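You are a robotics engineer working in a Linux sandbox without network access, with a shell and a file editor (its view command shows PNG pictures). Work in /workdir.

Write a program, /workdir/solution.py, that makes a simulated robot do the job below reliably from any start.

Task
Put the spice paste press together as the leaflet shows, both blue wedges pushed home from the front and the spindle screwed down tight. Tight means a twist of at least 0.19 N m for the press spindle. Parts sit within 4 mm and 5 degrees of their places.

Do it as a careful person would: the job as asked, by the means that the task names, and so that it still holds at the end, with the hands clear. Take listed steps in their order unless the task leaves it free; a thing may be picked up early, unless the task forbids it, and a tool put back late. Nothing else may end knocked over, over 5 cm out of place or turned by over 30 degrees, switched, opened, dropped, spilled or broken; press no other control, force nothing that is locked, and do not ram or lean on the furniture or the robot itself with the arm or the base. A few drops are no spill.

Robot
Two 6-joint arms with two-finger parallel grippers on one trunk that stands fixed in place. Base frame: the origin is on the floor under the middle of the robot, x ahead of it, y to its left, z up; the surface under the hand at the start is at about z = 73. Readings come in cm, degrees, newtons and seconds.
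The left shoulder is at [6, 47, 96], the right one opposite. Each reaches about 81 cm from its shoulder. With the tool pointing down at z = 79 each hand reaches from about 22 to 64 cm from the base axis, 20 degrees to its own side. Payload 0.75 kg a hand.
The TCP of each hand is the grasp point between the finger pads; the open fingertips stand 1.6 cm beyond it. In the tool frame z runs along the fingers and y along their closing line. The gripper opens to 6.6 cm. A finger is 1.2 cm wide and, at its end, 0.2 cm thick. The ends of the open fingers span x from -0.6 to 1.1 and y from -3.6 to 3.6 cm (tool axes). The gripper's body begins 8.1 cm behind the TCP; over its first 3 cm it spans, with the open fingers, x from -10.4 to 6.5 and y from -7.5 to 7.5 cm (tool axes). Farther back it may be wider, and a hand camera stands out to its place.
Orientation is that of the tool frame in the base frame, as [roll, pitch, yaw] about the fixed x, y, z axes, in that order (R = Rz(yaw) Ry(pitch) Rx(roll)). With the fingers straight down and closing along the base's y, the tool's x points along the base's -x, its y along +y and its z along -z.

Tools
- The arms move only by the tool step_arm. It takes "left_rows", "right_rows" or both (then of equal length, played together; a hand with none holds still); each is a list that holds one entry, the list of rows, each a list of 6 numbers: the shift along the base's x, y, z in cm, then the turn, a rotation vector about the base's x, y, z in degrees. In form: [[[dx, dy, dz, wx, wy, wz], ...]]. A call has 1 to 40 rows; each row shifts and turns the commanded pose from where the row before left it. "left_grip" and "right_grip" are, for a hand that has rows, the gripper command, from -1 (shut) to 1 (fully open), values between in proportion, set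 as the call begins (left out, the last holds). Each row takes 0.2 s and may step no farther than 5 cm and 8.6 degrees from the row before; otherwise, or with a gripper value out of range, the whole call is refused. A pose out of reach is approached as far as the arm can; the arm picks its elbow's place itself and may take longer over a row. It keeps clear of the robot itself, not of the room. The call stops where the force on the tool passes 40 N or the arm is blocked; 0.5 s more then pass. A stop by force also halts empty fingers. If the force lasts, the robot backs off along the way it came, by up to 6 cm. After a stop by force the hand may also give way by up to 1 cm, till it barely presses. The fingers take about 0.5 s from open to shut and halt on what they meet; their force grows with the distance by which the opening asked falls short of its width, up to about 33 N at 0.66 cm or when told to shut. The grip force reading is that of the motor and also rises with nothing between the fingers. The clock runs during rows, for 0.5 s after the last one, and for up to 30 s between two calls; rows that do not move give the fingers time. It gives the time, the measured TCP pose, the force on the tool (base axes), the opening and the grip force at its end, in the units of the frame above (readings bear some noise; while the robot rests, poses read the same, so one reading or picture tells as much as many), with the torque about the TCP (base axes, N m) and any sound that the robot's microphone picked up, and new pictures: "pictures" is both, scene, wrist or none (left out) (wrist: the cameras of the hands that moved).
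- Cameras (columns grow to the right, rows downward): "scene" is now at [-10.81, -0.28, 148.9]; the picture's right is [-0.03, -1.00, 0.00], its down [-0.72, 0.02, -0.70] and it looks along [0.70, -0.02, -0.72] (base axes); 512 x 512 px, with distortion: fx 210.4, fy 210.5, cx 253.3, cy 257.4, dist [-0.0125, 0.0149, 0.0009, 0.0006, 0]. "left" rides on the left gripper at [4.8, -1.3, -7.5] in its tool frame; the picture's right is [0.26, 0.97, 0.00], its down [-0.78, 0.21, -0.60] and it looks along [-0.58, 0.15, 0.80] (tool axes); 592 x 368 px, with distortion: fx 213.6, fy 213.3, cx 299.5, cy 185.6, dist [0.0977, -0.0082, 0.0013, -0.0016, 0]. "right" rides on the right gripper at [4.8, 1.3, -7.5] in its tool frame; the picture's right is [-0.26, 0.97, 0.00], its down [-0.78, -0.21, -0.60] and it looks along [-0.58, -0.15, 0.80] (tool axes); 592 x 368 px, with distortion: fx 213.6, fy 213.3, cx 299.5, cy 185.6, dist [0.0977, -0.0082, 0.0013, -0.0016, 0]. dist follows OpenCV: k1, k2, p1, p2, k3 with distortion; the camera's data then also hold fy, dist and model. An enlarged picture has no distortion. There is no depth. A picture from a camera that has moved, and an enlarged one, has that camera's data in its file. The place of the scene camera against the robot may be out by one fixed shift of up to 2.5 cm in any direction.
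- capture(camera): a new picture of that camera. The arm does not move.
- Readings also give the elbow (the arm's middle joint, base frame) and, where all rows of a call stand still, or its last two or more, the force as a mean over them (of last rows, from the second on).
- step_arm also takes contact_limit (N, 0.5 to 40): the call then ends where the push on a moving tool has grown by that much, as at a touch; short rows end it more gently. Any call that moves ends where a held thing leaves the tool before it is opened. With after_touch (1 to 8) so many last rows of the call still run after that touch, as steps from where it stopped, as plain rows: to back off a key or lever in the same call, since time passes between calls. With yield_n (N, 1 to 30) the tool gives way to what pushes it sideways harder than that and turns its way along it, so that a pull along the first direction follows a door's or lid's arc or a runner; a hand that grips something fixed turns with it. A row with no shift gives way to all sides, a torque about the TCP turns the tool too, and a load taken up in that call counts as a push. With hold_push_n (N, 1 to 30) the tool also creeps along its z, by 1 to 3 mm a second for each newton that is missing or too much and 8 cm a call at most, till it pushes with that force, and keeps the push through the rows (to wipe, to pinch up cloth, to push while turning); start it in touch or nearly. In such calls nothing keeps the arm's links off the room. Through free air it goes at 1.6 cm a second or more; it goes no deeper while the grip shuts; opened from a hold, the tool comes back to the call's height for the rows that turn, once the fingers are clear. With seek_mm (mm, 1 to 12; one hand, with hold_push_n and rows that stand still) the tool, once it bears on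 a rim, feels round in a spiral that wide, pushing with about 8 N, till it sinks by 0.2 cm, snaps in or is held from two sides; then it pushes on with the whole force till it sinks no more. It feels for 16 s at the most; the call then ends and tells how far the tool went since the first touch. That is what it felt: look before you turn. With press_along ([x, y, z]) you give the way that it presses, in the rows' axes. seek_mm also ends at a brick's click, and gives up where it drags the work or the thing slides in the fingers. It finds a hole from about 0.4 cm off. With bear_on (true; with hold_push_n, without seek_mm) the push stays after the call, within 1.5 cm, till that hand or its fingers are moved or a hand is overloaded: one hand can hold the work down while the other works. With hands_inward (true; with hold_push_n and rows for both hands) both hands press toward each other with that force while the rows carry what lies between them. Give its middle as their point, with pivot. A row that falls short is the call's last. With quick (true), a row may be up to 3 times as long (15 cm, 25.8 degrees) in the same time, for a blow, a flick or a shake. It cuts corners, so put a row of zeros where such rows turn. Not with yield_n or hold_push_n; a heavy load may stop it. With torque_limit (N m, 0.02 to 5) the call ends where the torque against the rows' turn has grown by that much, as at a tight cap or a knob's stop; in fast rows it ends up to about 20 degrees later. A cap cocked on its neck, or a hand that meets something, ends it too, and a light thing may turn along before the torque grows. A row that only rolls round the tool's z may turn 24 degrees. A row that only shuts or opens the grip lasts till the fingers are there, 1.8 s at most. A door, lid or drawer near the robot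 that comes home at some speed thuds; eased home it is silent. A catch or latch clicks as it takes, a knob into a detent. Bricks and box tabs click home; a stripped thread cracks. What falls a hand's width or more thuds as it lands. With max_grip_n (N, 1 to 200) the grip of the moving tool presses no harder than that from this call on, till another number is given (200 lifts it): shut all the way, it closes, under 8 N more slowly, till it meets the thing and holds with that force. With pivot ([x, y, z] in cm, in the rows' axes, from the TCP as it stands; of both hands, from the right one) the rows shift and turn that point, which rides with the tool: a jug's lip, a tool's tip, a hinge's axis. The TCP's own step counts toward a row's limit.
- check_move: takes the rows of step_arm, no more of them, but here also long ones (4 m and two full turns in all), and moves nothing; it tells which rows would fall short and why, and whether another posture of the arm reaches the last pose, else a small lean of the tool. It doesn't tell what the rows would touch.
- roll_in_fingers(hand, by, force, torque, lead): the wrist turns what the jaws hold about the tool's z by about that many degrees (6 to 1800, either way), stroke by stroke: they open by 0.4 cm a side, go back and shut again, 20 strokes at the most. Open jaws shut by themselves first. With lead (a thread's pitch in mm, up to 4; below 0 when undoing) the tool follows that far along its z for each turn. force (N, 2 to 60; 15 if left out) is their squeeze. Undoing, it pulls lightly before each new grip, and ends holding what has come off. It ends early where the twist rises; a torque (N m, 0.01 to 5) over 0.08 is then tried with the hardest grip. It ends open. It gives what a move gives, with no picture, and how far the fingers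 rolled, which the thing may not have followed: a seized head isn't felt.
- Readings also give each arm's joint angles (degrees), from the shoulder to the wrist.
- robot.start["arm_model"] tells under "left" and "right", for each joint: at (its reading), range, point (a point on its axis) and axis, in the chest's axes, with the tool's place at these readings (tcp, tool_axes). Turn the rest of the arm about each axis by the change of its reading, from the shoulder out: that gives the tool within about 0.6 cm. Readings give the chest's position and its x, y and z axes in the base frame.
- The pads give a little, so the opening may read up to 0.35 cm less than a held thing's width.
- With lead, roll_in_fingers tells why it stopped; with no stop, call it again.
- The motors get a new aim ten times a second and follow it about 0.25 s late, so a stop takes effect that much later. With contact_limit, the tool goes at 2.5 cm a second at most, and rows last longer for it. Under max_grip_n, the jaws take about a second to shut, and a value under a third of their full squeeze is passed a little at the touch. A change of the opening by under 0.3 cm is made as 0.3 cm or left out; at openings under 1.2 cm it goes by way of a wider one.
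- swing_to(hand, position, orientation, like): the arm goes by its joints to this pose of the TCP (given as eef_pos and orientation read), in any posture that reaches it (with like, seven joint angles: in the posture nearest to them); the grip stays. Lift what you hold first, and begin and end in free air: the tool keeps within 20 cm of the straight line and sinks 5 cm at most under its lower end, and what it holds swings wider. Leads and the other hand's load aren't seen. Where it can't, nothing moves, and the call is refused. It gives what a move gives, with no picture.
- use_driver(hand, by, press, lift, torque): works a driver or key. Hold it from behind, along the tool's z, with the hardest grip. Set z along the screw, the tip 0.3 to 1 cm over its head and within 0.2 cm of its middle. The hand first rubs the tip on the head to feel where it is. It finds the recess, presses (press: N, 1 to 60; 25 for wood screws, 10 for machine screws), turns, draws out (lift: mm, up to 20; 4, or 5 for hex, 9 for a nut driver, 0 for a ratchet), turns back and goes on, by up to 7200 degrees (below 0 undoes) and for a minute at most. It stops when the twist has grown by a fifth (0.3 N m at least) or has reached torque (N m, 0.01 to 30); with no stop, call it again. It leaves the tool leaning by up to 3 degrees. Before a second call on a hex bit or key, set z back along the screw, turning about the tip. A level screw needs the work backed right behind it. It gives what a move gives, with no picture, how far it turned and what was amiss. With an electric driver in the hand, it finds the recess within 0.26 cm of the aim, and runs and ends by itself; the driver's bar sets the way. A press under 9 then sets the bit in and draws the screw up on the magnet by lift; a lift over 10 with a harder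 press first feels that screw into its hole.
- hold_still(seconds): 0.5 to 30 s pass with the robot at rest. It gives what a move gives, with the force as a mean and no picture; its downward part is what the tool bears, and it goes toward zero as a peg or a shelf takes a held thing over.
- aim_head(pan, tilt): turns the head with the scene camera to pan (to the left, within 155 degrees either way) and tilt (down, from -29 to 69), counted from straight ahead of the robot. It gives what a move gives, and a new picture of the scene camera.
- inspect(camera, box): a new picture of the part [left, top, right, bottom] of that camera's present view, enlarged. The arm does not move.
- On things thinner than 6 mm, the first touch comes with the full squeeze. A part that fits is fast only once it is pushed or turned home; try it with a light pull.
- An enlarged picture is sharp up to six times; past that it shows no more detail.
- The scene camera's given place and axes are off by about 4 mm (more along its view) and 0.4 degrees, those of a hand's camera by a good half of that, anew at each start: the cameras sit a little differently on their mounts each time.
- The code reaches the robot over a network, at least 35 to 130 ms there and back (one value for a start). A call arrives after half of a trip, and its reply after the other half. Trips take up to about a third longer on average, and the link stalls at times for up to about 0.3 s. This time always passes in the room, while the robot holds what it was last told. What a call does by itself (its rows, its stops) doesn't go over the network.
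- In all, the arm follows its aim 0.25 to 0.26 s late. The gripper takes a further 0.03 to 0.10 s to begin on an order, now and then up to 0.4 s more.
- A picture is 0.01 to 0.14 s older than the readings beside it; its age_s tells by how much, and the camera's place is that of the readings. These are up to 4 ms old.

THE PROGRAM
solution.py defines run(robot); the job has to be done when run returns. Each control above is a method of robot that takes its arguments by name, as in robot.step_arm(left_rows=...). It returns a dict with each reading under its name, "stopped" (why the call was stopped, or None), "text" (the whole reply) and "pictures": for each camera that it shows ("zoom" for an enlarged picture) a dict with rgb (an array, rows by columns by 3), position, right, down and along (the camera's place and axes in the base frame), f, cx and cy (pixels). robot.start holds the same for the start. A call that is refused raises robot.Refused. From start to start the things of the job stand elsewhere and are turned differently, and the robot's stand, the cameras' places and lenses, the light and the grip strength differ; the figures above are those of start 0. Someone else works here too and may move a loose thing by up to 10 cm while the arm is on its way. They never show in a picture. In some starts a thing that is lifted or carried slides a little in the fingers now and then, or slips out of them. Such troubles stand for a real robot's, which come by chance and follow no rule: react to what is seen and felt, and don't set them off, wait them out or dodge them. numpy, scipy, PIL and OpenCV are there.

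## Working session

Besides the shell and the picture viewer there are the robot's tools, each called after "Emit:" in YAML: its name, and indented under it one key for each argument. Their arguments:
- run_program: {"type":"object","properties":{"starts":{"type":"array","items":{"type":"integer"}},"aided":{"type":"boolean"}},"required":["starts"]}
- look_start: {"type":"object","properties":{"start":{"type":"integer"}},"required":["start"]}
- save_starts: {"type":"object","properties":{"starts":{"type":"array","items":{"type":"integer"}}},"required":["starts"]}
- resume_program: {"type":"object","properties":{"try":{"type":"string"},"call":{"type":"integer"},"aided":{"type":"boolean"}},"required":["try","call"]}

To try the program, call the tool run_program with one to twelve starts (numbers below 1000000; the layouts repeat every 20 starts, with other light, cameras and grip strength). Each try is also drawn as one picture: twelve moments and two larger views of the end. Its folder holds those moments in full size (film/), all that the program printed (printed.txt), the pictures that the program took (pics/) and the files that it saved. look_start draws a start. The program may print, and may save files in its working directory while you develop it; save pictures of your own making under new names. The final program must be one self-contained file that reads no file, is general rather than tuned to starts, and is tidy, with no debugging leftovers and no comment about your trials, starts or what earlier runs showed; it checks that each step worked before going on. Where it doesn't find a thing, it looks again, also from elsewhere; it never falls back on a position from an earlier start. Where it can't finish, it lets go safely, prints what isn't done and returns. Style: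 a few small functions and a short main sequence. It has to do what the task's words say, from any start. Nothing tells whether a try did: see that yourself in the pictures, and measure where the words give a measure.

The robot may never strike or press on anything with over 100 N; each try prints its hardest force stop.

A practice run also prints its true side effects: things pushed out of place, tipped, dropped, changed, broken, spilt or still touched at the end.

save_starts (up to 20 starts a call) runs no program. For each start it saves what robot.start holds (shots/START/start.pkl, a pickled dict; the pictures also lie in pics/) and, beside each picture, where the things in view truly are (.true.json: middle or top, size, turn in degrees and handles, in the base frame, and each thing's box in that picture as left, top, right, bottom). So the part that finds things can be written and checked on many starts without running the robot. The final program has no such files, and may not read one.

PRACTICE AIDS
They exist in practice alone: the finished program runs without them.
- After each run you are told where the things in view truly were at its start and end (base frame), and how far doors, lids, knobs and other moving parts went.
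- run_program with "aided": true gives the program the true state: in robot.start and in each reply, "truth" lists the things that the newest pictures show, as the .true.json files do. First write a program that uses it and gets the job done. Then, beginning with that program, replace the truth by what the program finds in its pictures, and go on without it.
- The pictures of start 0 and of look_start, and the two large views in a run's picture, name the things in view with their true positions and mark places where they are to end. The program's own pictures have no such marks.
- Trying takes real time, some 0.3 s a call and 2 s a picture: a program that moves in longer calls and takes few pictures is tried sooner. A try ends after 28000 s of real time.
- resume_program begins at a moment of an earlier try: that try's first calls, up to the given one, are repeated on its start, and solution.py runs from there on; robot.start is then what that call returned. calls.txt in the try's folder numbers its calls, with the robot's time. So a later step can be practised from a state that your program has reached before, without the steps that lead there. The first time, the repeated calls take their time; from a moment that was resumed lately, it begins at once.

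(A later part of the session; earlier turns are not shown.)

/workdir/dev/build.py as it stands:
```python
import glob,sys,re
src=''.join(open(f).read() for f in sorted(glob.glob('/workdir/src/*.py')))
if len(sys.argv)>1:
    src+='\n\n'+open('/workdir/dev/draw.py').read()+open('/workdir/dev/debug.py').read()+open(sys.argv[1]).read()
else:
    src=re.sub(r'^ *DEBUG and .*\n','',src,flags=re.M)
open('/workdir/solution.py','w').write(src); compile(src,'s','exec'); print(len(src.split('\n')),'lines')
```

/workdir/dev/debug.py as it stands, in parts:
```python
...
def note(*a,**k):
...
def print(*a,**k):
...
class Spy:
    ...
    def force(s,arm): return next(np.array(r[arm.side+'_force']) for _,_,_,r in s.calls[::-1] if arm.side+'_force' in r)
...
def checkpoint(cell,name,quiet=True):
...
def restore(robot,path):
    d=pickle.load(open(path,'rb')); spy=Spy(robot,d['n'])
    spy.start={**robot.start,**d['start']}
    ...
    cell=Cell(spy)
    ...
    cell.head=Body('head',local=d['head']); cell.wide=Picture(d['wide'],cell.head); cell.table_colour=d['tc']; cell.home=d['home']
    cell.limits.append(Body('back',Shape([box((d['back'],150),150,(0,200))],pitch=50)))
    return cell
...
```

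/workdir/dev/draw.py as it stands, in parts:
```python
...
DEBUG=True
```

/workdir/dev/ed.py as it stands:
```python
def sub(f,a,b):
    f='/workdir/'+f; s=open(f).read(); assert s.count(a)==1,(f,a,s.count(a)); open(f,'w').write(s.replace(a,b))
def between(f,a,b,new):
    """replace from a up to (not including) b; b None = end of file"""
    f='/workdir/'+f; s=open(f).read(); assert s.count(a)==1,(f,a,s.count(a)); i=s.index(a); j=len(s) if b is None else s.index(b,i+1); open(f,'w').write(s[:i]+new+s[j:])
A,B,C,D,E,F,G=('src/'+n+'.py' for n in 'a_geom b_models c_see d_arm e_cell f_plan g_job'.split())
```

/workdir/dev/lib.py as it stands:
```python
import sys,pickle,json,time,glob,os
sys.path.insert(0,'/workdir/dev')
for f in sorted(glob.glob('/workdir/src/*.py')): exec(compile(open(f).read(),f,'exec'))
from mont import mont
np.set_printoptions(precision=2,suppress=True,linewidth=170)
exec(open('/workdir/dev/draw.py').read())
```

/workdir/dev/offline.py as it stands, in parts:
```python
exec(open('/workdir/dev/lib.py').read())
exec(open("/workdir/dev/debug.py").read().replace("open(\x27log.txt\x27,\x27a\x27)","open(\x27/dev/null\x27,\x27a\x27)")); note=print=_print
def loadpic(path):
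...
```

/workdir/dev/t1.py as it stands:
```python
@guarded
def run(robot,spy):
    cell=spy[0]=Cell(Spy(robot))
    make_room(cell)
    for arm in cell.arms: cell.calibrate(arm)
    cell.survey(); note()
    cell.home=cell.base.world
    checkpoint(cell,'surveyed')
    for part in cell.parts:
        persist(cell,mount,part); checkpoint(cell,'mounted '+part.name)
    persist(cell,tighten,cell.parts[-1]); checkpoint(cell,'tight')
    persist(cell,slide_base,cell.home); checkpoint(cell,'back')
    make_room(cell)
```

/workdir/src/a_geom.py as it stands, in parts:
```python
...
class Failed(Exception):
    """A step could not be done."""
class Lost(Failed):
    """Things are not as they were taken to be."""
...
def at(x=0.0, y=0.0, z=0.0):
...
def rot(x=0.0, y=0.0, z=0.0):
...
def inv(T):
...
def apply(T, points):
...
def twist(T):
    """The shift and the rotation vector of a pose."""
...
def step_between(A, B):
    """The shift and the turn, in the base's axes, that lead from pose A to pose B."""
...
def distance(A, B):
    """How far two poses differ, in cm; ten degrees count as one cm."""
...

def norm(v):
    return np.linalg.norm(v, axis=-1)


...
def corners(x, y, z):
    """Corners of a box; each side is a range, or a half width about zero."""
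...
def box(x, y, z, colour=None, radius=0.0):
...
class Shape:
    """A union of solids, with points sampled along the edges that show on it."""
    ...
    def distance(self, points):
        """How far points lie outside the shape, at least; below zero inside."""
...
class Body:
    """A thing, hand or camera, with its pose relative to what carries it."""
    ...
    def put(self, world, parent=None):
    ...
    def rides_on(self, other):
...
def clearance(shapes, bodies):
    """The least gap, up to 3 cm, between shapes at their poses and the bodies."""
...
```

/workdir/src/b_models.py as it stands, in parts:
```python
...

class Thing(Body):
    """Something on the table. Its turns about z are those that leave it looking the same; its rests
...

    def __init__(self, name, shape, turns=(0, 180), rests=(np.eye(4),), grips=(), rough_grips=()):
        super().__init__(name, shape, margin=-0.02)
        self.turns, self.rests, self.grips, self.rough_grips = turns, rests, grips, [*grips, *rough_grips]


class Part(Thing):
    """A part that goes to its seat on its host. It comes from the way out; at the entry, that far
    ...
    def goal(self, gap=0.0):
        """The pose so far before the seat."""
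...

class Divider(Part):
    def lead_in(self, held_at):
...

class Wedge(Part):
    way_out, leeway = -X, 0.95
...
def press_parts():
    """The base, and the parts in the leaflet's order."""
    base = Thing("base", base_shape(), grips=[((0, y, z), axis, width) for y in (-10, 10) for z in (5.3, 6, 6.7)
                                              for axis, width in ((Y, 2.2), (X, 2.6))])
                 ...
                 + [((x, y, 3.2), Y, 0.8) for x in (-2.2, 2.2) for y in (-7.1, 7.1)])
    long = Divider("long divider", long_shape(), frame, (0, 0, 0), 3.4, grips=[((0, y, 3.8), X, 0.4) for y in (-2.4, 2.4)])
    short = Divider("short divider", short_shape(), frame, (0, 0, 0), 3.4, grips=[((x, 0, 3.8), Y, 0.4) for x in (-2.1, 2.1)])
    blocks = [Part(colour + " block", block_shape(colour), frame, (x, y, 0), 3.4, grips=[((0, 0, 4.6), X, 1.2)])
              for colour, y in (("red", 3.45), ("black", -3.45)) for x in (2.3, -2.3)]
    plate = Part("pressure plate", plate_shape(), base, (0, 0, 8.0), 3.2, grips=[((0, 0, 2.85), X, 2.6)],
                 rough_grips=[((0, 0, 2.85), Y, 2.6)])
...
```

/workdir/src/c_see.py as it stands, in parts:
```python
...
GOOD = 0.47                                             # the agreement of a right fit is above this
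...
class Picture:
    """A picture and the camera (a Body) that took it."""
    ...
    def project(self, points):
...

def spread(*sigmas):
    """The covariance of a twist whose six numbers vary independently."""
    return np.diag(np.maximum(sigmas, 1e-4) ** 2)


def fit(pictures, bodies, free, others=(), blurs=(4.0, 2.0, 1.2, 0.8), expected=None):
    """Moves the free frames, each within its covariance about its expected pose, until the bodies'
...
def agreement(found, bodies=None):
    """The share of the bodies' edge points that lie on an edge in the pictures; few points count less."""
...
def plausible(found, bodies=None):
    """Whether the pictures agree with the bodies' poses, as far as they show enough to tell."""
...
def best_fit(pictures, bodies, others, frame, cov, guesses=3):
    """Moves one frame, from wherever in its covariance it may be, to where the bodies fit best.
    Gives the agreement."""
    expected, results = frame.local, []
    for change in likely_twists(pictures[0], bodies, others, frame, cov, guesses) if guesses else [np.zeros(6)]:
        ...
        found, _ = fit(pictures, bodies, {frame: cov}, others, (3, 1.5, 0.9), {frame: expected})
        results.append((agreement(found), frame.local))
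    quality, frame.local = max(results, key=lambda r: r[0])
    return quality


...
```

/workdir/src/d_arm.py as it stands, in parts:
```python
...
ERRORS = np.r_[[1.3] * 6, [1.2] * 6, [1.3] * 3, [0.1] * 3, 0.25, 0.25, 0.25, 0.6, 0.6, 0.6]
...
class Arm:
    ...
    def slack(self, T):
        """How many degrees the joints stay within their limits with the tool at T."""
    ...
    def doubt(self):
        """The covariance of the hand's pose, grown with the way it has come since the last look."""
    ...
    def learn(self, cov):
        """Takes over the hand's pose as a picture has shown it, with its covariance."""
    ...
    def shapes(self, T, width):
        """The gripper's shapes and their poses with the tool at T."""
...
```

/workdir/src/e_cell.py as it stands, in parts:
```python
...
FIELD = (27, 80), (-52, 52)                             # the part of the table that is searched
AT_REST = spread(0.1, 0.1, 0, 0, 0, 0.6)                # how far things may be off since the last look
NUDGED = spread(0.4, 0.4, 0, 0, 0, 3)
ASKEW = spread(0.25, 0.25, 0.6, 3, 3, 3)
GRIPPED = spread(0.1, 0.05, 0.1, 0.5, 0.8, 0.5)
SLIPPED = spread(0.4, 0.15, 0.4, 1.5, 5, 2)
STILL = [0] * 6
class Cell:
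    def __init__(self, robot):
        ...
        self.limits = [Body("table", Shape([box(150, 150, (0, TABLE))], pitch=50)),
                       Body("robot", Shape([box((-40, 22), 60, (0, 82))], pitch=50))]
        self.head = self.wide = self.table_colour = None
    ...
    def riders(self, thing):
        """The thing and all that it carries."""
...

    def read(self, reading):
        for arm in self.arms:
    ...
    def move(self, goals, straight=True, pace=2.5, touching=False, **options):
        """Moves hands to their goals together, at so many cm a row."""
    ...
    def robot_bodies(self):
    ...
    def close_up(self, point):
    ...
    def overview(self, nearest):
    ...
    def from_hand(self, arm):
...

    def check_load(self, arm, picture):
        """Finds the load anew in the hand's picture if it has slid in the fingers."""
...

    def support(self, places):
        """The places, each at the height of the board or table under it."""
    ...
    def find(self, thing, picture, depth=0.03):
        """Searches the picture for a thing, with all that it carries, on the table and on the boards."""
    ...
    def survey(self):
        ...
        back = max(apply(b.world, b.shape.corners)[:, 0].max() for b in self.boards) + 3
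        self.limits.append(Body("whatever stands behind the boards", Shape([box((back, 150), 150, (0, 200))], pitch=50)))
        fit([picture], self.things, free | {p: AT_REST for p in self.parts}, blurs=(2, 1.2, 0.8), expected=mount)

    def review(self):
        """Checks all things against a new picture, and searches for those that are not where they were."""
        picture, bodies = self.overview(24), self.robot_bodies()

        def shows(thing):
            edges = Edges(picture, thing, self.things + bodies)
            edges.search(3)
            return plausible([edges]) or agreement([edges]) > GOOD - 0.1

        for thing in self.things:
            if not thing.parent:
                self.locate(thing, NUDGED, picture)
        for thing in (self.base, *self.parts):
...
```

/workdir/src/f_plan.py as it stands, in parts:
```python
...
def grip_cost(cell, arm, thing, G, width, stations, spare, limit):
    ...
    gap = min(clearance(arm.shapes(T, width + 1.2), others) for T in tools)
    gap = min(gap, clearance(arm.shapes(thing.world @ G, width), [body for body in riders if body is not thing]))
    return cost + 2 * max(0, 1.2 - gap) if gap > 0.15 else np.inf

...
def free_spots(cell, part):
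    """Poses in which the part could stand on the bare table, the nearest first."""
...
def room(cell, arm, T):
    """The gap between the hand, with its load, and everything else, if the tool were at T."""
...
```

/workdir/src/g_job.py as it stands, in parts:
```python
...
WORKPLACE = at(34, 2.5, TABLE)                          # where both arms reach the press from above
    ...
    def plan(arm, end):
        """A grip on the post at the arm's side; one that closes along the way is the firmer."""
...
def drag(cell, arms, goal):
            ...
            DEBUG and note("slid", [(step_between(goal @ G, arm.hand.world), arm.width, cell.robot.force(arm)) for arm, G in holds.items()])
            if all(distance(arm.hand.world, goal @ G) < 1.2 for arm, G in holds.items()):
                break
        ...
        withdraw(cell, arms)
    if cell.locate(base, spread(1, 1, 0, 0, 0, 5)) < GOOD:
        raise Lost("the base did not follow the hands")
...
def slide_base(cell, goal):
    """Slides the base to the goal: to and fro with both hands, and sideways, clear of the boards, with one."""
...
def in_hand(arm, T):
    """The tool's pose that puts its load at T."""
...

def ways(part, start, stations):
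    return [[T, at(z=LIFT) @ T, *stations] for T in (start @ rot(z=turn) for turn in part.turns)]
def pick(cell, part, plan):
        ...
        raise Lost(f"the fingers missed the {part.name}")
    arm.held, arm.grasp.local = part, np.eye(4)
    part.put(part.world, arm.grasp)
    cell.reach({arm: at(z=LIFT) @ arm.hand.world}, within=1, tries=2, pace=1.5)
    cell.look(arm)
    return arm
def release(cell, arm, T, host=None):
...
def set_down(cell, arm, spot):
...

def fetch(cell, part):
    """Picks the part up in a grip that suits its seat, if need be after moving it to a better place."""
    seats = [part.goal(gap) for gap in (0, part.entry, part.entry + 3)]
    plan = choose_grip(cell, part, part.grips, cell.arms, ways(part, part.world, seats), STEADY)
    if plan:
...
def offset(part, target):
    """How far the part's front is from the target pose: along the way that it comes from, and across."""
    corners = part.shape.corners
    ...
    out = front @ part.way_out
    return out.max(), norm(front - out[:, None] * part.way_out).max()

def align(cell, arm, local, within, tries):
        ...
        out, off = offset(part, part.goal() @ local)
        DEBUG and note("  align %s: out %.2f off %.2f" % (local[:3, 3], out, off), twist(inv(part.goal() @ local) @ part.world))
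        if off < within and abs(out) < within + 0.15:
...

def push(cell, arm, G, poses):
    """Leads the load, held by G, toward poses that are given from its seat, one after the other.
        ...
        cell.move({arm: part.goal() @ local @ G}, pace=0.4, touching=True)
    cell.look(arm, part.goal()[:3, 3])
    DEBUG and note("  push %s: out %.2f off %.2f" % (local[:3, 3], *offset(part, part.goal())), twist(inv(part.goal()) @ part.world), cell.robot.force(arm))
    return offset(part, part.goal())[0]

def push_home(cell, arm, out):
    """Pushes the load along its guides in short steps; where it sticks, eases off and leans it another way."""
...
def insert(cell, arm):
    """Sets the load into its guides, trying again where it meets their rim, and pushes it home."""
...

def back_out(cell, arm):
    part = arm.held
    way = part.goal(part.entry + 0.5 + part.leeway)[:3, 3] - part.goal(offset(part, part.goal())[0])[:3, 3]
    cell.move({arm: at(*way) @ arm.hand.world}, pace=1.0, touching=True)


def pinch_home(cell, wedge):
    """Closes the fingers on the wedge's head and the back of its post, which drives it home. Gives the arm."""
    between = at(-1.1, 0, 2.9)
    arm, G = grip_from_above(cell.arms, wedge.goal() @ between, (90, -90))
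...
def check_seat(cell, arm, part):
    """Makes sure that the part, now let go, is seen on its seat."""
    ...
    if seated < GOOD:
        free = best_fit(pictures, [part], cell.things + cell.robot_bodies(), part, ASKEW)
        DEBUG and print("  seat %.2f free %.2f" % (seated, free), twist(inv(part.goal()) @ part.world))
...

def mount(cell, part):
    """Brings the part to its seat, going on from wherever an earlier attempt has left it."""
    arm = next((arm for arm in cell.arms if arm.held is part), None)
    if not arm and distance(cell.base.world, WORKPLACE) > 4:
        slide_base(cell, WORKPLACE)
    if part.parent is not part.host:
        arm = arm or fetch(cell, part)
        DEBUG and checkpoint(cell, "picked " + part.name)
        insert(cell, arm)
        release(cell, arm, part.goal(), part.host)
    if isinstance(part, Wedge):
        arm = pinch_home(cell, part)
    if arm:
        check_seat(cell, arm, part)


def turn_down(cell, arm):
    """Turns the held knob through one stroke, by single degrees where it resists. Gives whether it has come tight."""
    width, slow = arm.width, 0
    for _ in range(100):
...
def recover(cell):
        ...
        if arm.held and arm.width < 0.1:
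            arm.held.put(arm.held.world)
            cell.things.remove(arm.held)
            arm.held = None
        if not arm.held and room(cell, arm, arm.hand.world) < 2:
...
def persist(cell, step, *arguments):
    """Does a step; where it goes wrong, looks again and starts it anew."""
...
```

View /tmp/a.jpg

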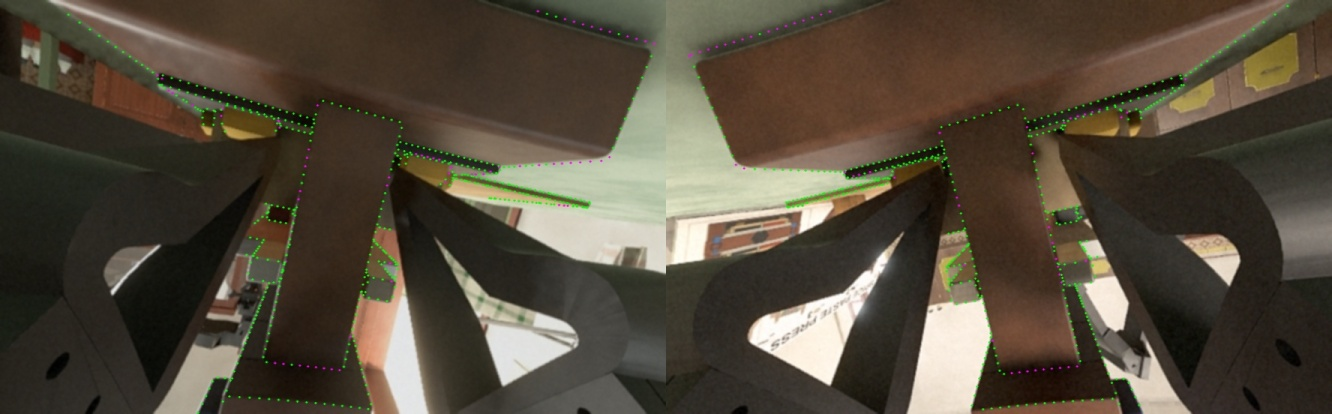

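```bash
cd /workdir
python3 - <<'E'
exec(open('dev/ed.py').read())
# ---- models
between(B,'class Divider(Part):','class Wedge','''class Span(Part):
    """A part that reaches from one guide to another."""

    def lead_in(self, held_at):
        """The held end dips into its guide and is laid against it; then the other end follows."""
        half = self.shape.corners.max(0) * (1, 1, 0)
        end = np.sign(held_at) * (half == half.max())
        tilt, dip = rot(*np.cross(Z, end) * 3), np.radians(3) * half.max()
        steps = (0.35 + dip, -0.15, tilt), (-0.1, -0.15, tilt), (-0.1, 0.2, tilt), (-0.7, 0.15, rot())
        return [at(*Z * (self.entry + rise) + shift * end) @ turn for rise, shift, turn in steps]


''')
sub(B,'''        tilt, dip = rot(*np.cross(Z, end) * 3), np.radians(3) * half.max()''','''        dip = max(0.35, 0.05 * half.max())
        tilt = rot(*np.cross(Z, end) * np.degrees(dip / half.max()))''')
sub(B,'long = Divider(','long = Span(')
sub(B,'short = Divider(','short = Span(')
sub(B,'plate = Part(','plate = Span(')
sub(B,'for z in (5.3, 6, 6.7)','for z in (4.6, 5.3, 6, 6.7)')
# ---- seeing
sub(C,'''    Gives the agreement."""
    expected, results''','''    Gives the edges."""
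    expected, results''')
sub(C,'''        results.append((agreement(found), frame.local))
    quality, frame.local = max(results, key=lambda r: r[0])
    return quality
''','''        results.append((agreement(found), frame.local, found))
    _, frame.local, found = max(results, key=lambda r: r[0])
    return found
''')
sub(E,'''SLIPPED = spread''','''PIVOTED = spread(0.1, 0.05, 0.1, 1, 6, 1.5)
SLIPPED = spread''')
sub(E,'''                       Body("robot", Shape([box((-40, 22), 60, (0, 82))], pitch=50))]''','''                       Body("robot", Shape([box((-40, 22), 60, (0, 82))], pitch=50)),
                       Body("things on the wall", Shape([box((61, 150), (-150, 0), (99.5, 200))], pitch=50))]''')
between(E,'    def check_load(','    def support(','''    def check_load(self, arm, picture, play):
        """Finds the load anew in the hand's picture if it has moved in the fingers, within the play.
        Gives the covariance that holds for the grasp."""
        others, fits = self.robot_bodies() + self.things, []
        for cov, guesses, handicap in ((GRIPPED, 0, 0), (play, 3, 0.12)):
            arm.grasp.local = np.eye(4)
            fits.append((agreement(best_fit([picture], [arm.held], others, arm.grasp, cov, guesses)) - handicap, arm.grasp.local, cov))
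            if fits[0][0] > 0.62:
                break
        quality, arm.grasp.local, cov = max(fits, key=lambda f: f[0])
        DEBUG and cov is play and note("  slipped %.2f %.2f" % (fits[0][0], quality + 0.12), twist(arm.grasp.local))
        return cov

    def look(self, arm, around=None, play=SLIPPED):
        """Corrects the hand's pose, its load's and those of the things in view by a picture from the hand,
        and one from the scene camera if a point on the press is given to look around. Gives the pictures
        and the edges."""
        pictures = [self.from_hand(arm)] + ([] if around is None else [self.close_up(around)])
        standing = [t for t in self.things if t is not arm.held]
        mounted = [p for p in self.parts if p.parent is p.host]
        cov = arm.doubt()
        free = {arm.hand: cov} | {t: t.doubt for t in standing if not t.parent} | {p: spread(*p.play) for p in mounted}
        if arm.held:
            free[arm.grasp] = self.check_load(arm, pictures[0], play)
        before = {frame: frame.local for frame in free}
        expected = before | {arm.grasp: np.eye(4)} | {p: p.seat for p in mounted}
        unsure = norm(np.sqrt(np.diag(cov)) * (1, 1, 0.5, 0.2, 0.2, 0.1)) > 0.25
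        for widening in (1, 6) if unsure else (0, 6):
            if widening > 1 and around is not None:
                self.locate(self.base, NUDGED, pictures[1])
                expected[self.base] = self.base.local
            if widening:
                best_fit(pictures[:1], standing, self.robot_bodies() + self.things, arm.hand, widening * cov)
            found, left = fit(pictures, self.things, free, self.robot_bodies(), (2.0, 1.2, 0.8), expected)
            DEBUG and self.log(arm, pictures, found, before, cov)
            near, far = ([e for e in found if e.picture is p] for p in (pictures[0], pictures[-1]))
            likely = norm(step_between(before[arm.hand], arm.hand.local)[:3]) < 4.5 * np.sqrt(np.trace(cov[:3, :3]) / 3)
            if likely and plausible(near, standing) and (around is None or plausible(far, [self.base])):
                arm.learn(left[arm.hand])
                if arm.held and free[arm.grasp] is play:
                    arm.held.local, arm.grasp.local = arm.grasp.local @ arm.held.local, np.eye(4)
                return pictures, found
            for frame, local in before.items():
                frame.local = local
        arm.cov = np.diag(ERRORS ** 2) * 0.1 + 0.9 * arm.cov
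        raise Lost(f"the {arm.side} camera does not show what it should")

    def locate(self, thing, cov, picture=None):
        """Corrects a thing's pose within the covariance by the scene camera. Gives the edges."""
        picture = picture or self.close_up(apply(thing.world, thing.shape.middle))
        return best_fit([picture], self.riders(thing), self.robot_bodies() + self.things, thing, cov)

    def forget(self, thing):
        """Gives up what is known about a thing's place."""
        thing.put(thing.world)
        self.things = [t for t in self.things if not t.rides_on(thing)]

''')
between(E,'    def review(',None,'''    def review(self):
        """Checks the loose things against a new picture, and searches for those that are not where they were."""
        picture = self.overview(24)
        for thing in [t for t in self.things if not t.parent]:
            if not plausible(self.locate(thing, NUDGED + thing.doubt, picture), [thing]):
                self.forget(thing)
        for thing in (self.base, *self.boards, *self.parts):
            if thing not in self.things and not thing.parent:
                DEBUG and print("gone:", thing.name)
                with suppress(Lost):
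                    self.find(thing, picture)
''')
sub(E,'''AT_REST = spread(0.1, 0.1, 0, 0, 0, 0.6)                # how far things may be off since the last look
NUDGED = spread(0.4, 0.4, 0, 0, 0, 3)
''','''NUDGED = spread(0.4, 0.4, 0, 0, 0, 3)
''')
sub(C,'''def spread(*sigmas):
    """The covariance of a twist whose six numbers vary independently."""
    return np.diag(np.maximum(sigmas, 1e-4) ** 2)


''','')
sub(A,'''def norm(v):''','''def spread(*sigmas):
    """The covariance of a twist whose six numbers vary independently."""
    return np.diag(np.maximum(sigmas, 1e-4) ** 2)


def norm(v):''')
sub(B,'''class Thing(Body):''','''AT_REST = spread(0.1, 0.1, 0, 0, 0, 0.6)                # how far a thing may be off since the last look


class Thing(Body):''')
sub(B,'''self.rough_grips = turns, rests, grips, [*grips, *rough_grips]
''','''self.rough_grips = turns, rests, grips, [*grips, *rough_grips]
        self.doubt = AT_REST
''')
# ---- planning
sub(F,'''    gap = min(gap, clearance(arm.shapes(thing.world @ G, width), [body for body in riders if body is not thing]))
''','''    gap = min(gap, clearance(arm.shapes(thing.world @ G, width), [body for body in riders if body is not thing]) - 0.35)
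''')
# ---- steps
sub(G,'''    if cell.locate(base, spread(1, 1, 0, 0, 0, 5)) < GOOD:''','''    if agreement(cell.locate(base, spread(1, 1, 0, 0, 0, 5))) < GOOD:''')
sub(G,'''            if all(distance(arm.hand.world, goal @ G) < 1.2 for''','''            if all(distance(arm.hand.world, goal @ G) < 1.6 for''')
sub(G,'''    arm.held, arm.grasp.local = part, np.eye(4)
    part.put(part.world, arm.grasp)
''','''    arm.held, arm.grasp.local = part, np.eye(4)
    part.put(part.world, arm.grasp)
    part.local = at(y=-(part.local @ G)[1, 3]) @ part.local     # the fingers have centred it
''')
sub(G,'''    """How far the part's front is from the target pose: along the way that it comes from, and across."""''','''    """How far the corners of the part's front are from the target pose: along the way that it comes from,
    and the most across."""''')
sub(G,'''    return out.max(), norm(front''','''    return out, norm(front''')
between(G,'''        DEBUG and note("  align %s''','def push(','''        DEBUG and note("  align %s: out %.2f off %.2f" % (local[:3, 3], out.max(), off), twist(inv(part.goal() @ local) @ part.world))
        if max(off, *abs(out)) > 1.5:
            raise Lost(f"the {part.name} cannot be brought to its place")
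        if off < within and abs(out).max() < within + 0.2:
            break


''')
between(G,'''    cell.look(arm, part.goal()[:3, 3])
    DEBUG and note("  push''','def push_home','''    cell.look(arm, part.goal()[:3, 3], PIVOTED)
    out, off = offset(part, part.goal())
    DEBUG and note("  push %s: out %.2f off %.2f" % (local[:3, 3], out.max(), off), twist(inv(part.goal()) @ part.world), cell.robot.force(arm))
    return out.max()


''')
between(G,'def back_out(','def pinch_home','''def back_out(cell, arm):
    """Draws the load straight out of its guides."""
    part = arm.held
    way = part.goal(part.entry + 0.7 + part.leeway)[:3, 3] - part.goal(offset(part, part.goal())[0].min())[:3, 3]
    cell.move({arm: at(*way) @ arm.hand.world}, pace=1.0, touching=True)
    cell.look(arm, part.goal()[:3, 3], PIVOTED)


''')
sub(G,'''        free = best_fit(pictures, [part], cell.things + cell.robot_bodies(), part, ASKEW)''','''        free = agreement(best_fit(pictures, [part], cell.things + cell.robot_bodies(), part, ASKEW))''')
sub(G,'''            arm.held.put(arm.held.world)
            cell.things.remove(arm.held)
''','''            cell.forget(arm.held)
''')
sub(G,'''    seats = [part.goal(gap) for gap in (0, part.entry, part.entry + 3)]
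''','''    if part not in cell.things:
        raise Lost(f"the {part.name} was not found")
    seats = [part.goal(gap) for gap in (0, part.entry, part.entry + 3)]
''')
sub('dev/t1.py','''checkpoint(cell,'tight')
''','''checkpoint(cell,'tight')
    for part in cell.parts[-3:-1]:
        persist(cell,mount,part)
    checkpoint(cell,'squared')
''')
E
grep -n "offset(" src/*.py; cat dev/plan.py dev/replay.py
```

```text
src/g_job.py:157:def offset(part, target):
src/g_job.py:173:        out, off = offset(part, part.goal() @ local)
src/g_job.py:188:    out, off = offset(part, part.goal())
src/g_job.py:244:    way = part.goal(part.entry + 0.7 + part.leeway)[:3, 3] - part.goal(offset(part, part.goal())[0].min())[:3, 3]
exec(open('/workdir/dev/replay.py').read())
def plan_all(cell):
    home=cell.base.world; base=cell.base
    global drag
    def drag(cell,arms,goal):
        t=time.time(); end,plans=plan_drag(cell,arms,goal); print('  drag',[a.side for a in arms],twist(end),round(time.time()-t,1)); base.put(end)
    slide_base(cell,WORKPLACE)
    for part in cell.parts:
        t=time.time()
        seats=[part.goal(g) for g in (0,part.entry,part.entry+3)]
        p=choose_grip(cell,part,part.grips,cell.arms,ways(part,part.world,seats),STEADY)
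        if not p:
            for spot in free_spots(cell,part):
                p=choose_grip(cell,part,part.rough_grips,cell.arms,ways(part,part.world,[spot]))
                if p and choose_grip(cell,part,part.grips,cell.arms,ways(part,spot,seats),STEADY): print('  via',twist(spot)); break
            else: print('NO WAY',part.name,twist(part.world))
        print('   ',round(time.time()-t,1))
        part.put(part.goal(),part.host)
    slide_base(cell,home)
if __name__=='__main__':
    plan_all(surveyed(sys.argv[1]))
# offline survey from a run's pictures
exec(open('/workdir/dev/offline.py').read())
class Canned:
    Refused=Exception
    def __init__(s,run):
        s.dir=f'/workdir/runs/{run}/pics/'
        fs=sorted(glob.glob(s.dir+'*.png'),key=lambda f:int(os.path.basename(f).split('_')[0]))
        s.zooms=[f for f in fs if 'zoom' in f]; s.scenes=[f for f in fs if 'scene' in f]; s.fs=fs
        s.start=pickle.load(open('/workdir/shots/0/start.pkl','rb')); s.n=0
    def aim_head(s,**k): return {**s.start,'pictures':{'scene':loadpic(s.scenes[1] if os.path.basename(s.scenes[0]).startswith('000') else s.scenes[0])}}
    def inspect(s,**k): return {'pictures':{'zoom':loadpic(s.zooms.pop(0))}}
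def surveyed(run):
    cell=Cell(Canned(run))
    for a in cell.arms: a.read({a.side+'_eef_pos':[24,44*np.sign(a.shoulder[1]),104],a.side+'_orientation':[180,0,180],a.side+'_width':6.6})
    cell.read=lambda r:r
    keep=cell.overview
    def ov(n): cell.pic=keep(n); return cell.pic
    cell.overview=ov
    try: cell.survey()
    except Lost as e: print(e)
    print()
    return cell
```

```bash
cd /workdir; python3 - <<'E'
exec(open('dev/ed.py').read())
sub(G,'''    cell.move({arm: at(*way) @ arm.hand.world}, pace=1.0, touching=True)
    cell.look(arm, part.goal()[:3, 3], PIVOTED)
''','''    cell.move({arm: at(*way) @ arm.hand.world}, pace=1.0, touching=True)
''')
sub(G,'''            back_out(cell, arm)
        raise Lost(f"the {part.name} did not go in")''','''            back_out(cell, arm)
            cell.look(arm, part.goal()[:3, 3], PIVOTED)
            if not reaches(arm, part.stations()):
                break
        raise Lost(f"the {part.name} did not go in")''')
sub(G,'''def ways(part''','''def reaches(arm, poses):
    """Whether the arm can hold its load in all the poses."""
    return all(arm.slack(in_hand(arm, T)) > 0 for T in poses)


def ways(part''')
sub(G,'''    seats = [part.goal(gap) for gap in (0, part.entry, part.entry + 3)]
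''','''    seats = part.stations()
''')
sub(B,'''    def lead_in(self, held_at):
        """The poses, from its seat''','''    def stations(self):
        """The poses that a hand has to reach with it."""
        return [self.goal(gap) for gap in (0, self.entry, self.entry + 3)]

    def lead_in(self, held_at):
        """The poses, from its seat''')
sub(G,'''    if not arm and distance(cell.base.world, WORKPLACE) > 4:''','''    if arm and not reaches(arm, part.stations()):
        put_aside(cell, arm)
    if not (arm and arm.held) and distance(cell.base.world, WORKPLACE) > 4:''')
sub(G,'''        arm = arm or fetch(cell, part)''','''        arm = arm if arm and arm.held else fetch(cell, part)''')
sub(G,'''def fetch(''','''def put_aside(cell, arm):
    """Sets the load down on the nearest free spot."""
    spots = [T for T in free_spots(cell, arm.held) if reaches(arm, [T]) and room(cell, arm, in_hand(arm, at(z=0.5) @ T)) > 0.3]
    if not spots:
        raise Failed(f"no place was found for the {arm.held.name}")
    set_down(cell, arm, spots[0])


def fetch(''')
between(G,'def mount(','def turn_down','''def mount(cell, part):
    """Brings the part to its seat, going on from wherever an earlier attempt has left it."""
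    if cell.holder(part) and not reaches(cell.holder(part), part.stations()):
        put_aside(cell, cell.holder(part))
    arm = cell.holder(part)
    if not arm and distance(cell.base.world, WORKPLACE) > 4:
        slide_base(cell, WORKPLACE)
    if part.parent is not part.host:
        arm = arm or fetch(cell, part)
        DEBUG and checkpoint(cell, "picked " + part.name)
        insert(cell, arm)
        release(cell, arm, part.goal(), part.host)
    if isinstance(part, Wedge):
        arm = pinch_home(cell, part)
    if arm:
        check_seat(cell, arm, part)


''')
sub(E,'''    def read(self, reading):''','''    def holder(self, thing):
        return next((arm for arm in self.arms if arm.held is thing), None)

    def read(self, reading):''')
E
mkdir -p /tmp/pl; (for r in 035_start2{0,1,2,3,4,5,6,7,8,9} 032_start1{0,1,2,3,4,5,6,7,8,9}; do echo $r; done) | xargs -P2 -I{} sh -c 'OMP_NUM_THREADS=1 python3 dev/plan.py {} > /tmp/pl/{}.txt 2>&1'; grep -l "NO WAY\|Error\|Failed" /tmp/pl/*; grep -h "NO WAY\|Error\|Failed" /tmp/pl/*; for f in /tmp/pl/*; do grep "grip base" $f | tail -2 | sed 's/grip base//; s/ x .* z / z /' | cut -c1-130 | tr '\n' '|' | sed 's/  */ /g'; echo; done | head -8
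```

```text
/tmp/pl/032_start10.txt
/tmp/pl/032_start11.txt
/tmp/pl/032_start12.txt
/tmp/pl/032_start13.txt
/tmp/pl/032_start14.txt
/tmp/pl/032_start15.txt
/tmp/pl/032_start16.txt
/tmp/pl/032_start17.txt
/tmp/pl/032_start18.txt
/tmp/pl/032_start19.txt
/tmp/pl/035_start20.txt
/tmp/pl/035_start21.txt
/tmp/pl/035_start22.txt
/tmp/pl/035_start23.txt
/tmp/pl/035_start24.txt
/tmp/pl/035_start25.txt
/tmp/pl/035_start26.txt
/tmp/pl/035_start27.txt
/tmp/pl/035_start28.txt
/tmp/pl/035_start29.txt
KeyError: 'left_wrist_torque'
KeyError: 'left_wrist_torque'
KeyError: 'left_wrist_torque'
KeyError: 'left_wrist_torque'
KeyError: 'left_wrist_torque'
KeyError: 'left_wrist_torque'
KeyError: 'left_wrist_torque'
KeyError: 'left_wrist_torque'
KeyError: 'left_wrist_torque'
KeyError: 'left_wrist_torque'
KeyError: 'left_wrist_torque'
KeyError: 'left_wrist_torque'
KeyError: 'left_wrist_torque'
KeyError: 'left_wrist_torque'
KeyError: 'left_wrist_torque'
KeyError: 'left_wrist_torque'
KeyError: 'left_wrist_torque'
KeyError: 'left_wrist_torque'
KeyError: 'left_wrist_torque'
KeyError: 'left_wrist_torque'
```

```bash
cd /workdir; sed -i "s/a.side+'_width':6.6}/a.side+'_width':6.6,a.side+'_wrist_torque':[0,0,0]}/" dev/replay.py
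cat > dev/planall.sh <<'E'
cd /workdir; (for r in 035_start2{0,1,2,3,4,5,6,7,8,9} 032_start1{0,1,2,3,4,5,6,7,8,9}; do echo $r; done) | xargs -P2 -I{} sh -c 'OMP_NUM_THREADS=1 python3 dev/plan.py {} > /tmp/pl/{}.txt 2>&1'; grep "NO WAY\|Error\|Failed" /tmp/pl/* | cut -c9-120
E
time bash dev/planall.sh;  for f in /tmp/pl/*; do grep "grip base" $f | tail -2 | sed 's/grip base//; s/ x .* z / z /' | cut -c1-130 | tr '\n' '|' | sed 's/  */ /g'; echo; done | head -5
```

```text
032_start11.txt:NO WAY beam [ 61.37 -29.23  73.8   -0.     0.    -7.1 ]
032_start14.txt:NO WAY beam [ 63.75 -32.43  73.8   -0.     0.    -1.05]
032_start15.txt:NO WAY beam [ 58.38 -27.98  73.8   -0.     0.     0.08]
032_start16.txt:NO WAY beam [ 58.19 -28.13  73.8   -0.     0.     0.18]
032_start17.txt:NO WAY beam [ 61.44 -32.88  73.8   -0.     0.    -7.64]
032_start18.txt:NO WAY beam [ 58.54 -28.18  73.8   -0.     0.    -0.33]
035_start24.txt:NO WAY beam [ 62.98 -29.39  73.8   -0.    -0.    -1.54]
035_start26.txt:NO WAY beam [ 59.3  -26.7   73.8   -0.     0.    -0.11]
035_start27.txt:NO WAY beam [ 61.84 -34.83  73.8   -0.    -0.    -3.31]
035_start28.txt:NO WAY beam [ 64.03 -30.62  73.8   -0.     0.    -4.89]
 left at [0. 9.87 4.92] z [ 0. -0.92 -0.38] q [ -22. 41. 128. -107. 64. 168.] [-14. 53. 89. -87. 64. 138.] cost 4.37| right at [ 0. -9.87 4.92] z [ 0. 0.92 -0.38] q [ 43. 46. 109. 121. 52. -157.] [ 30. 62. 68. 90. 53. -124.] |
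 left at [0. 9.87 4.92] z [ 0. -0.92 -0.38] q [ -30. 42. 123. -113. 61. 165.] [-18. 63. 66. -82. 63. 123.] cost 4.09| right at [ 0. -9.87 4.92] z [ 0. 0.92 -0.38] q [ 37. 43. 117. 118. 57. -161.] [ 23. 66. 59. 83. 59. -118.] |
 left at [0. 9.87 4.92] z [ 0. -0.92 -0.38] q [ -30. 42. 123. -113. 61. 165.] [-20. 56. 82. -89. 60. 134.] cost 4.06| right at [ 0. -9.87 4.92] z [ 0. 0.92 -0.38] q [ 37. 43. 117. 118. 57. -161.] [ 25. 58. 78. 91. 57. -131.] |
 left at [0. 9.87 4.92] z [ 0. -0.92 -0.38] q [ -37. 43. 117. -118. 57. 161.] [-24. 59. 75. -89. 57. 129.] cost 3.78| right at [ 0. -9.87 4.92] z [ 0. 0.92 -0.38] q [ 31. 42. 123. 114. 60. -164.] [ 20. 57. 79. 87. 61. -132.] |
 left at [0. 9.87 4.92] z [ 0. -0.92 -0.38] q [-20. 59. 75. -86. 60. 129.] [-19. 65. 61. -81. 62. 120.] cost 4.30| right at [ 0. -9.87 4.92] z [ 0. 0.92 -0.38] q [ 23. 60. 72. 87. 58. -127.] [ 21. 67. 58. 82. 60. -118.] |
real	5m50.648s
user	11m22.625s
sys	0m9.959s
```

```bash
cd /workdir; python3 - <<'E'
exec(open('dev/offline.py').read())
ims=[]
for s in range(20):
    r=f'035_start{20+s}' if s<10 else f'032_start{s}'
    f=sorted(glob.glob(f'runs/{r}/pics/*scene*.png'))[-1]; d=loadpic(f)
    cp=pickle.load(open(sorted(glob.glob(f'runs/{r}/cp*.pkl'))[0],'rb'))
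    p=Picture(d,Body('h',local=cp['head'])); b=cp['poses'][0][0][:3,3]
    uv=p.project(np.array([b*(1,1,0)+(12,-31.7,102)]))[0]
    im=cv2.getRectSubPix(np.ascontiguousarray(d['rgb'][:,:,::-1]),(40,40),tuple(map(float,uv))); im=cv2.resize(im,None,fx=3,fy=3,interpolation=cv2.INTER_CUBIC); cv2.drawMarker(im,(59,59),(255,0,255),cv2.MARKER_CROSS,8); ims.append(im)
cv2.imwrite('/tmp/a.jpg',np.vstack([np.hstack(ims[:10]),np.hstack(ims[10:])]))
E
```

```text
(no output)
```

View /tmp/a.jpg

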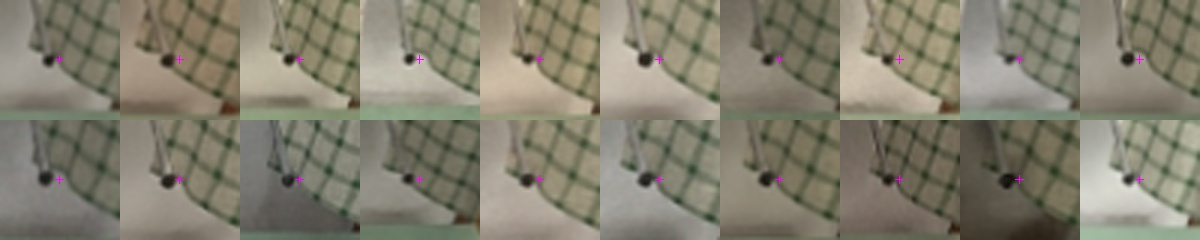

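```bash
cd /workdir; python3 - <<'E'
exec(open('dev/ed.py').read())
sub(E,''',
                       Body("things on the wall", Shape([box((61, 150), (-150, 0), (99.5, 200))], pitch=50))]''',']')
sub(E,'''        self.limits.append(Body("whatever stands behind the boards", Shape([box((back, 150), 150, (0, 200))], pitch=50)))
''','''        self.limits += [Body("towel rail", Shape([box((10.5, 30), (-34, -26), (27, 32))], pitch=1), self.base.world),
                        Body("whatever stands behind the boards", Shape([box((back, 150), 150, (0, 200))], pitch=50))]
''')
sub('dev/debug.py','''    cell.limits.append(Body('back',''','''    cell.limits.append(Body("towel rail", Shape([box((10.5, 30), (-34, -26), (27, 32))], pitch=1), d['home']))
    cell.limits.append(Body('back',''')
E
time bash dev/planall.sh; grep -h "grip beam" /tmp/pl/* | sed 's/grip beam//; s/ x .* z / z /; s/  */ /g' | cut -c1-130 | head -20
```

```text
 right at [0. 0.35 2.35] z [ 0. 0.13 -0.99] q [ 23. 53. 63. 8. 61. -69.] [ 59. 46. 57. 4. 71. -32.] cost 1.65
 right at [ 0. -0.35 2.25] z [ 0. 0.13 -0.99] q [ 15. 59. 51. 8. 67. 109.] [ 59. 44. 60. 4. 70. 148.] cost 2.18
 right at [0. 0.35 2.35] z [ 0. 0.13 -0.99] q [ 19. 52. 66. 8. 60. -75.] [ 59. 46. 57. 4. 71. -32.] cost 1.65
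 right at [0. 0.35 2.35] z [ 0. 0.13 -0.99] q [ 11. 50. 70. 9. 59. -82.] [ 59. 46. 57. 4. 71. -32.] cost 1.65
 right at [ 0. -0.35 2.3 ] z [ 0. 0. -1.] q [ 14. 68. 33. -0. 79. 105.] [ 60. 50. 48. -0. 82. 150.] cost 2.78
 right at [ 0. -0.35 2.25] z [ 0. 0.13 -0.99] q [ 17. 54. 62. 8. 62. 103.] [ 59. 44. 60. 4. 70. 148.] cost 1.66
 right at [0. 0.35 2.35] z [ 0. 0.13 -0.99] q [ 18. 54. 62. 8. 62. -76.] [ 59. 46. 57. 4. 71. -32.] cost 1.65
 right at [ 0. -0.35 2.3 ] z [ 0. 0. -1.] q [ 14. 59. 50. -0. 70. 112.] [ 60. 50. 48. -0. 82. 150.] cost 1.93
 right at [ 0. -0.35 2.25] z [ 0. 0.13 -0.99] q [ 17. 54. 61. 8. 63. 104.] [ 59. 44. 60. 4. 70. 148.] cost 1.67
 right at [0. 0.35 2.35] z [ 0. 0.13 -0.99] q [ 18. 52. 66. 8. 60. -76.] [ 59. 46. 57. 4. 71. -32.] cost 1.65
 right at [0. 0.35 2.35] z [ 0. 0.13 -0.99] q [ 17. 52. 66. 8. 60. -79.] [ 59. 46. 57. 4. 71. -32.] cost 1.65
 right at [0. 0.35 2.35] z [ 0. 0.13 -0.99] q [ 9. 47. 77. 9. 56. -82.] [ 59. 46. 57. 4. 71. -32.] cost 1.65
 right at [0. 0.35 2.35] z [ 0. 0.13 -0.99] q [ 18. 52. 65. 8. 61. -79.] [ 59. 46. 57. 4. 71. -32.] cost 1.65
 right at [0. 0.35 2.35] z [ 0. 0.13 -0.99] q [ 20. 53. 63. 8. 61. -66.] [ 59. 46. 57. 4. 71. -32.] cost 1.65
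 right at [ 0. -0.35 2.25] z [ 0. 0.13 -0.99] q [ 14. 65. 39. 8. 74. 104.] [ 59. 44. 60. 4. 70. 148.] cost 2.75
 right at [0. 0.35 2.35] z [ 0. 0.13 -0.99] q [ 18. 53. 63. 8. 62. -75.] [ 59. 46. 57. 4. 71. -32.] cost 1.65
 right at [ 0. -0.35 2.3 ] z [ 0. 0. -1.] q [ 21. 59. 51. -0. 70. 111.] [ 60. 50. 48. -0. 82. 150.] cost 1.88
 right at [ 0. -0.35 2.3 ] z [ 0. 0. -1.] q [ 12. 59. 51. -0. 70. 105.] [ 60. 50. 48. 0. 82. 150.] cost 1.92
 right at [0. 0.32 2.43] z [ 0. 0.38 -0.92] q [ 9. 64. 44. 24. 68. -84.] [ 56. 37. 75. 16. 50. -42.] cost 2.94
 right at [ 0. -0.35 2.3 ] z [ 0. 0. -1.] q [ 23. 58. 53. -0. 69. 114.] [ 60. 50. 48. 0. 82. 150.] cost 1.78
real	5m49.303s
user	11m16.234s
sys	0m10.259s
```

```bash
cd /workdir; python3 dev/build.py dev/t1.py
```

```text
1673 lines
```

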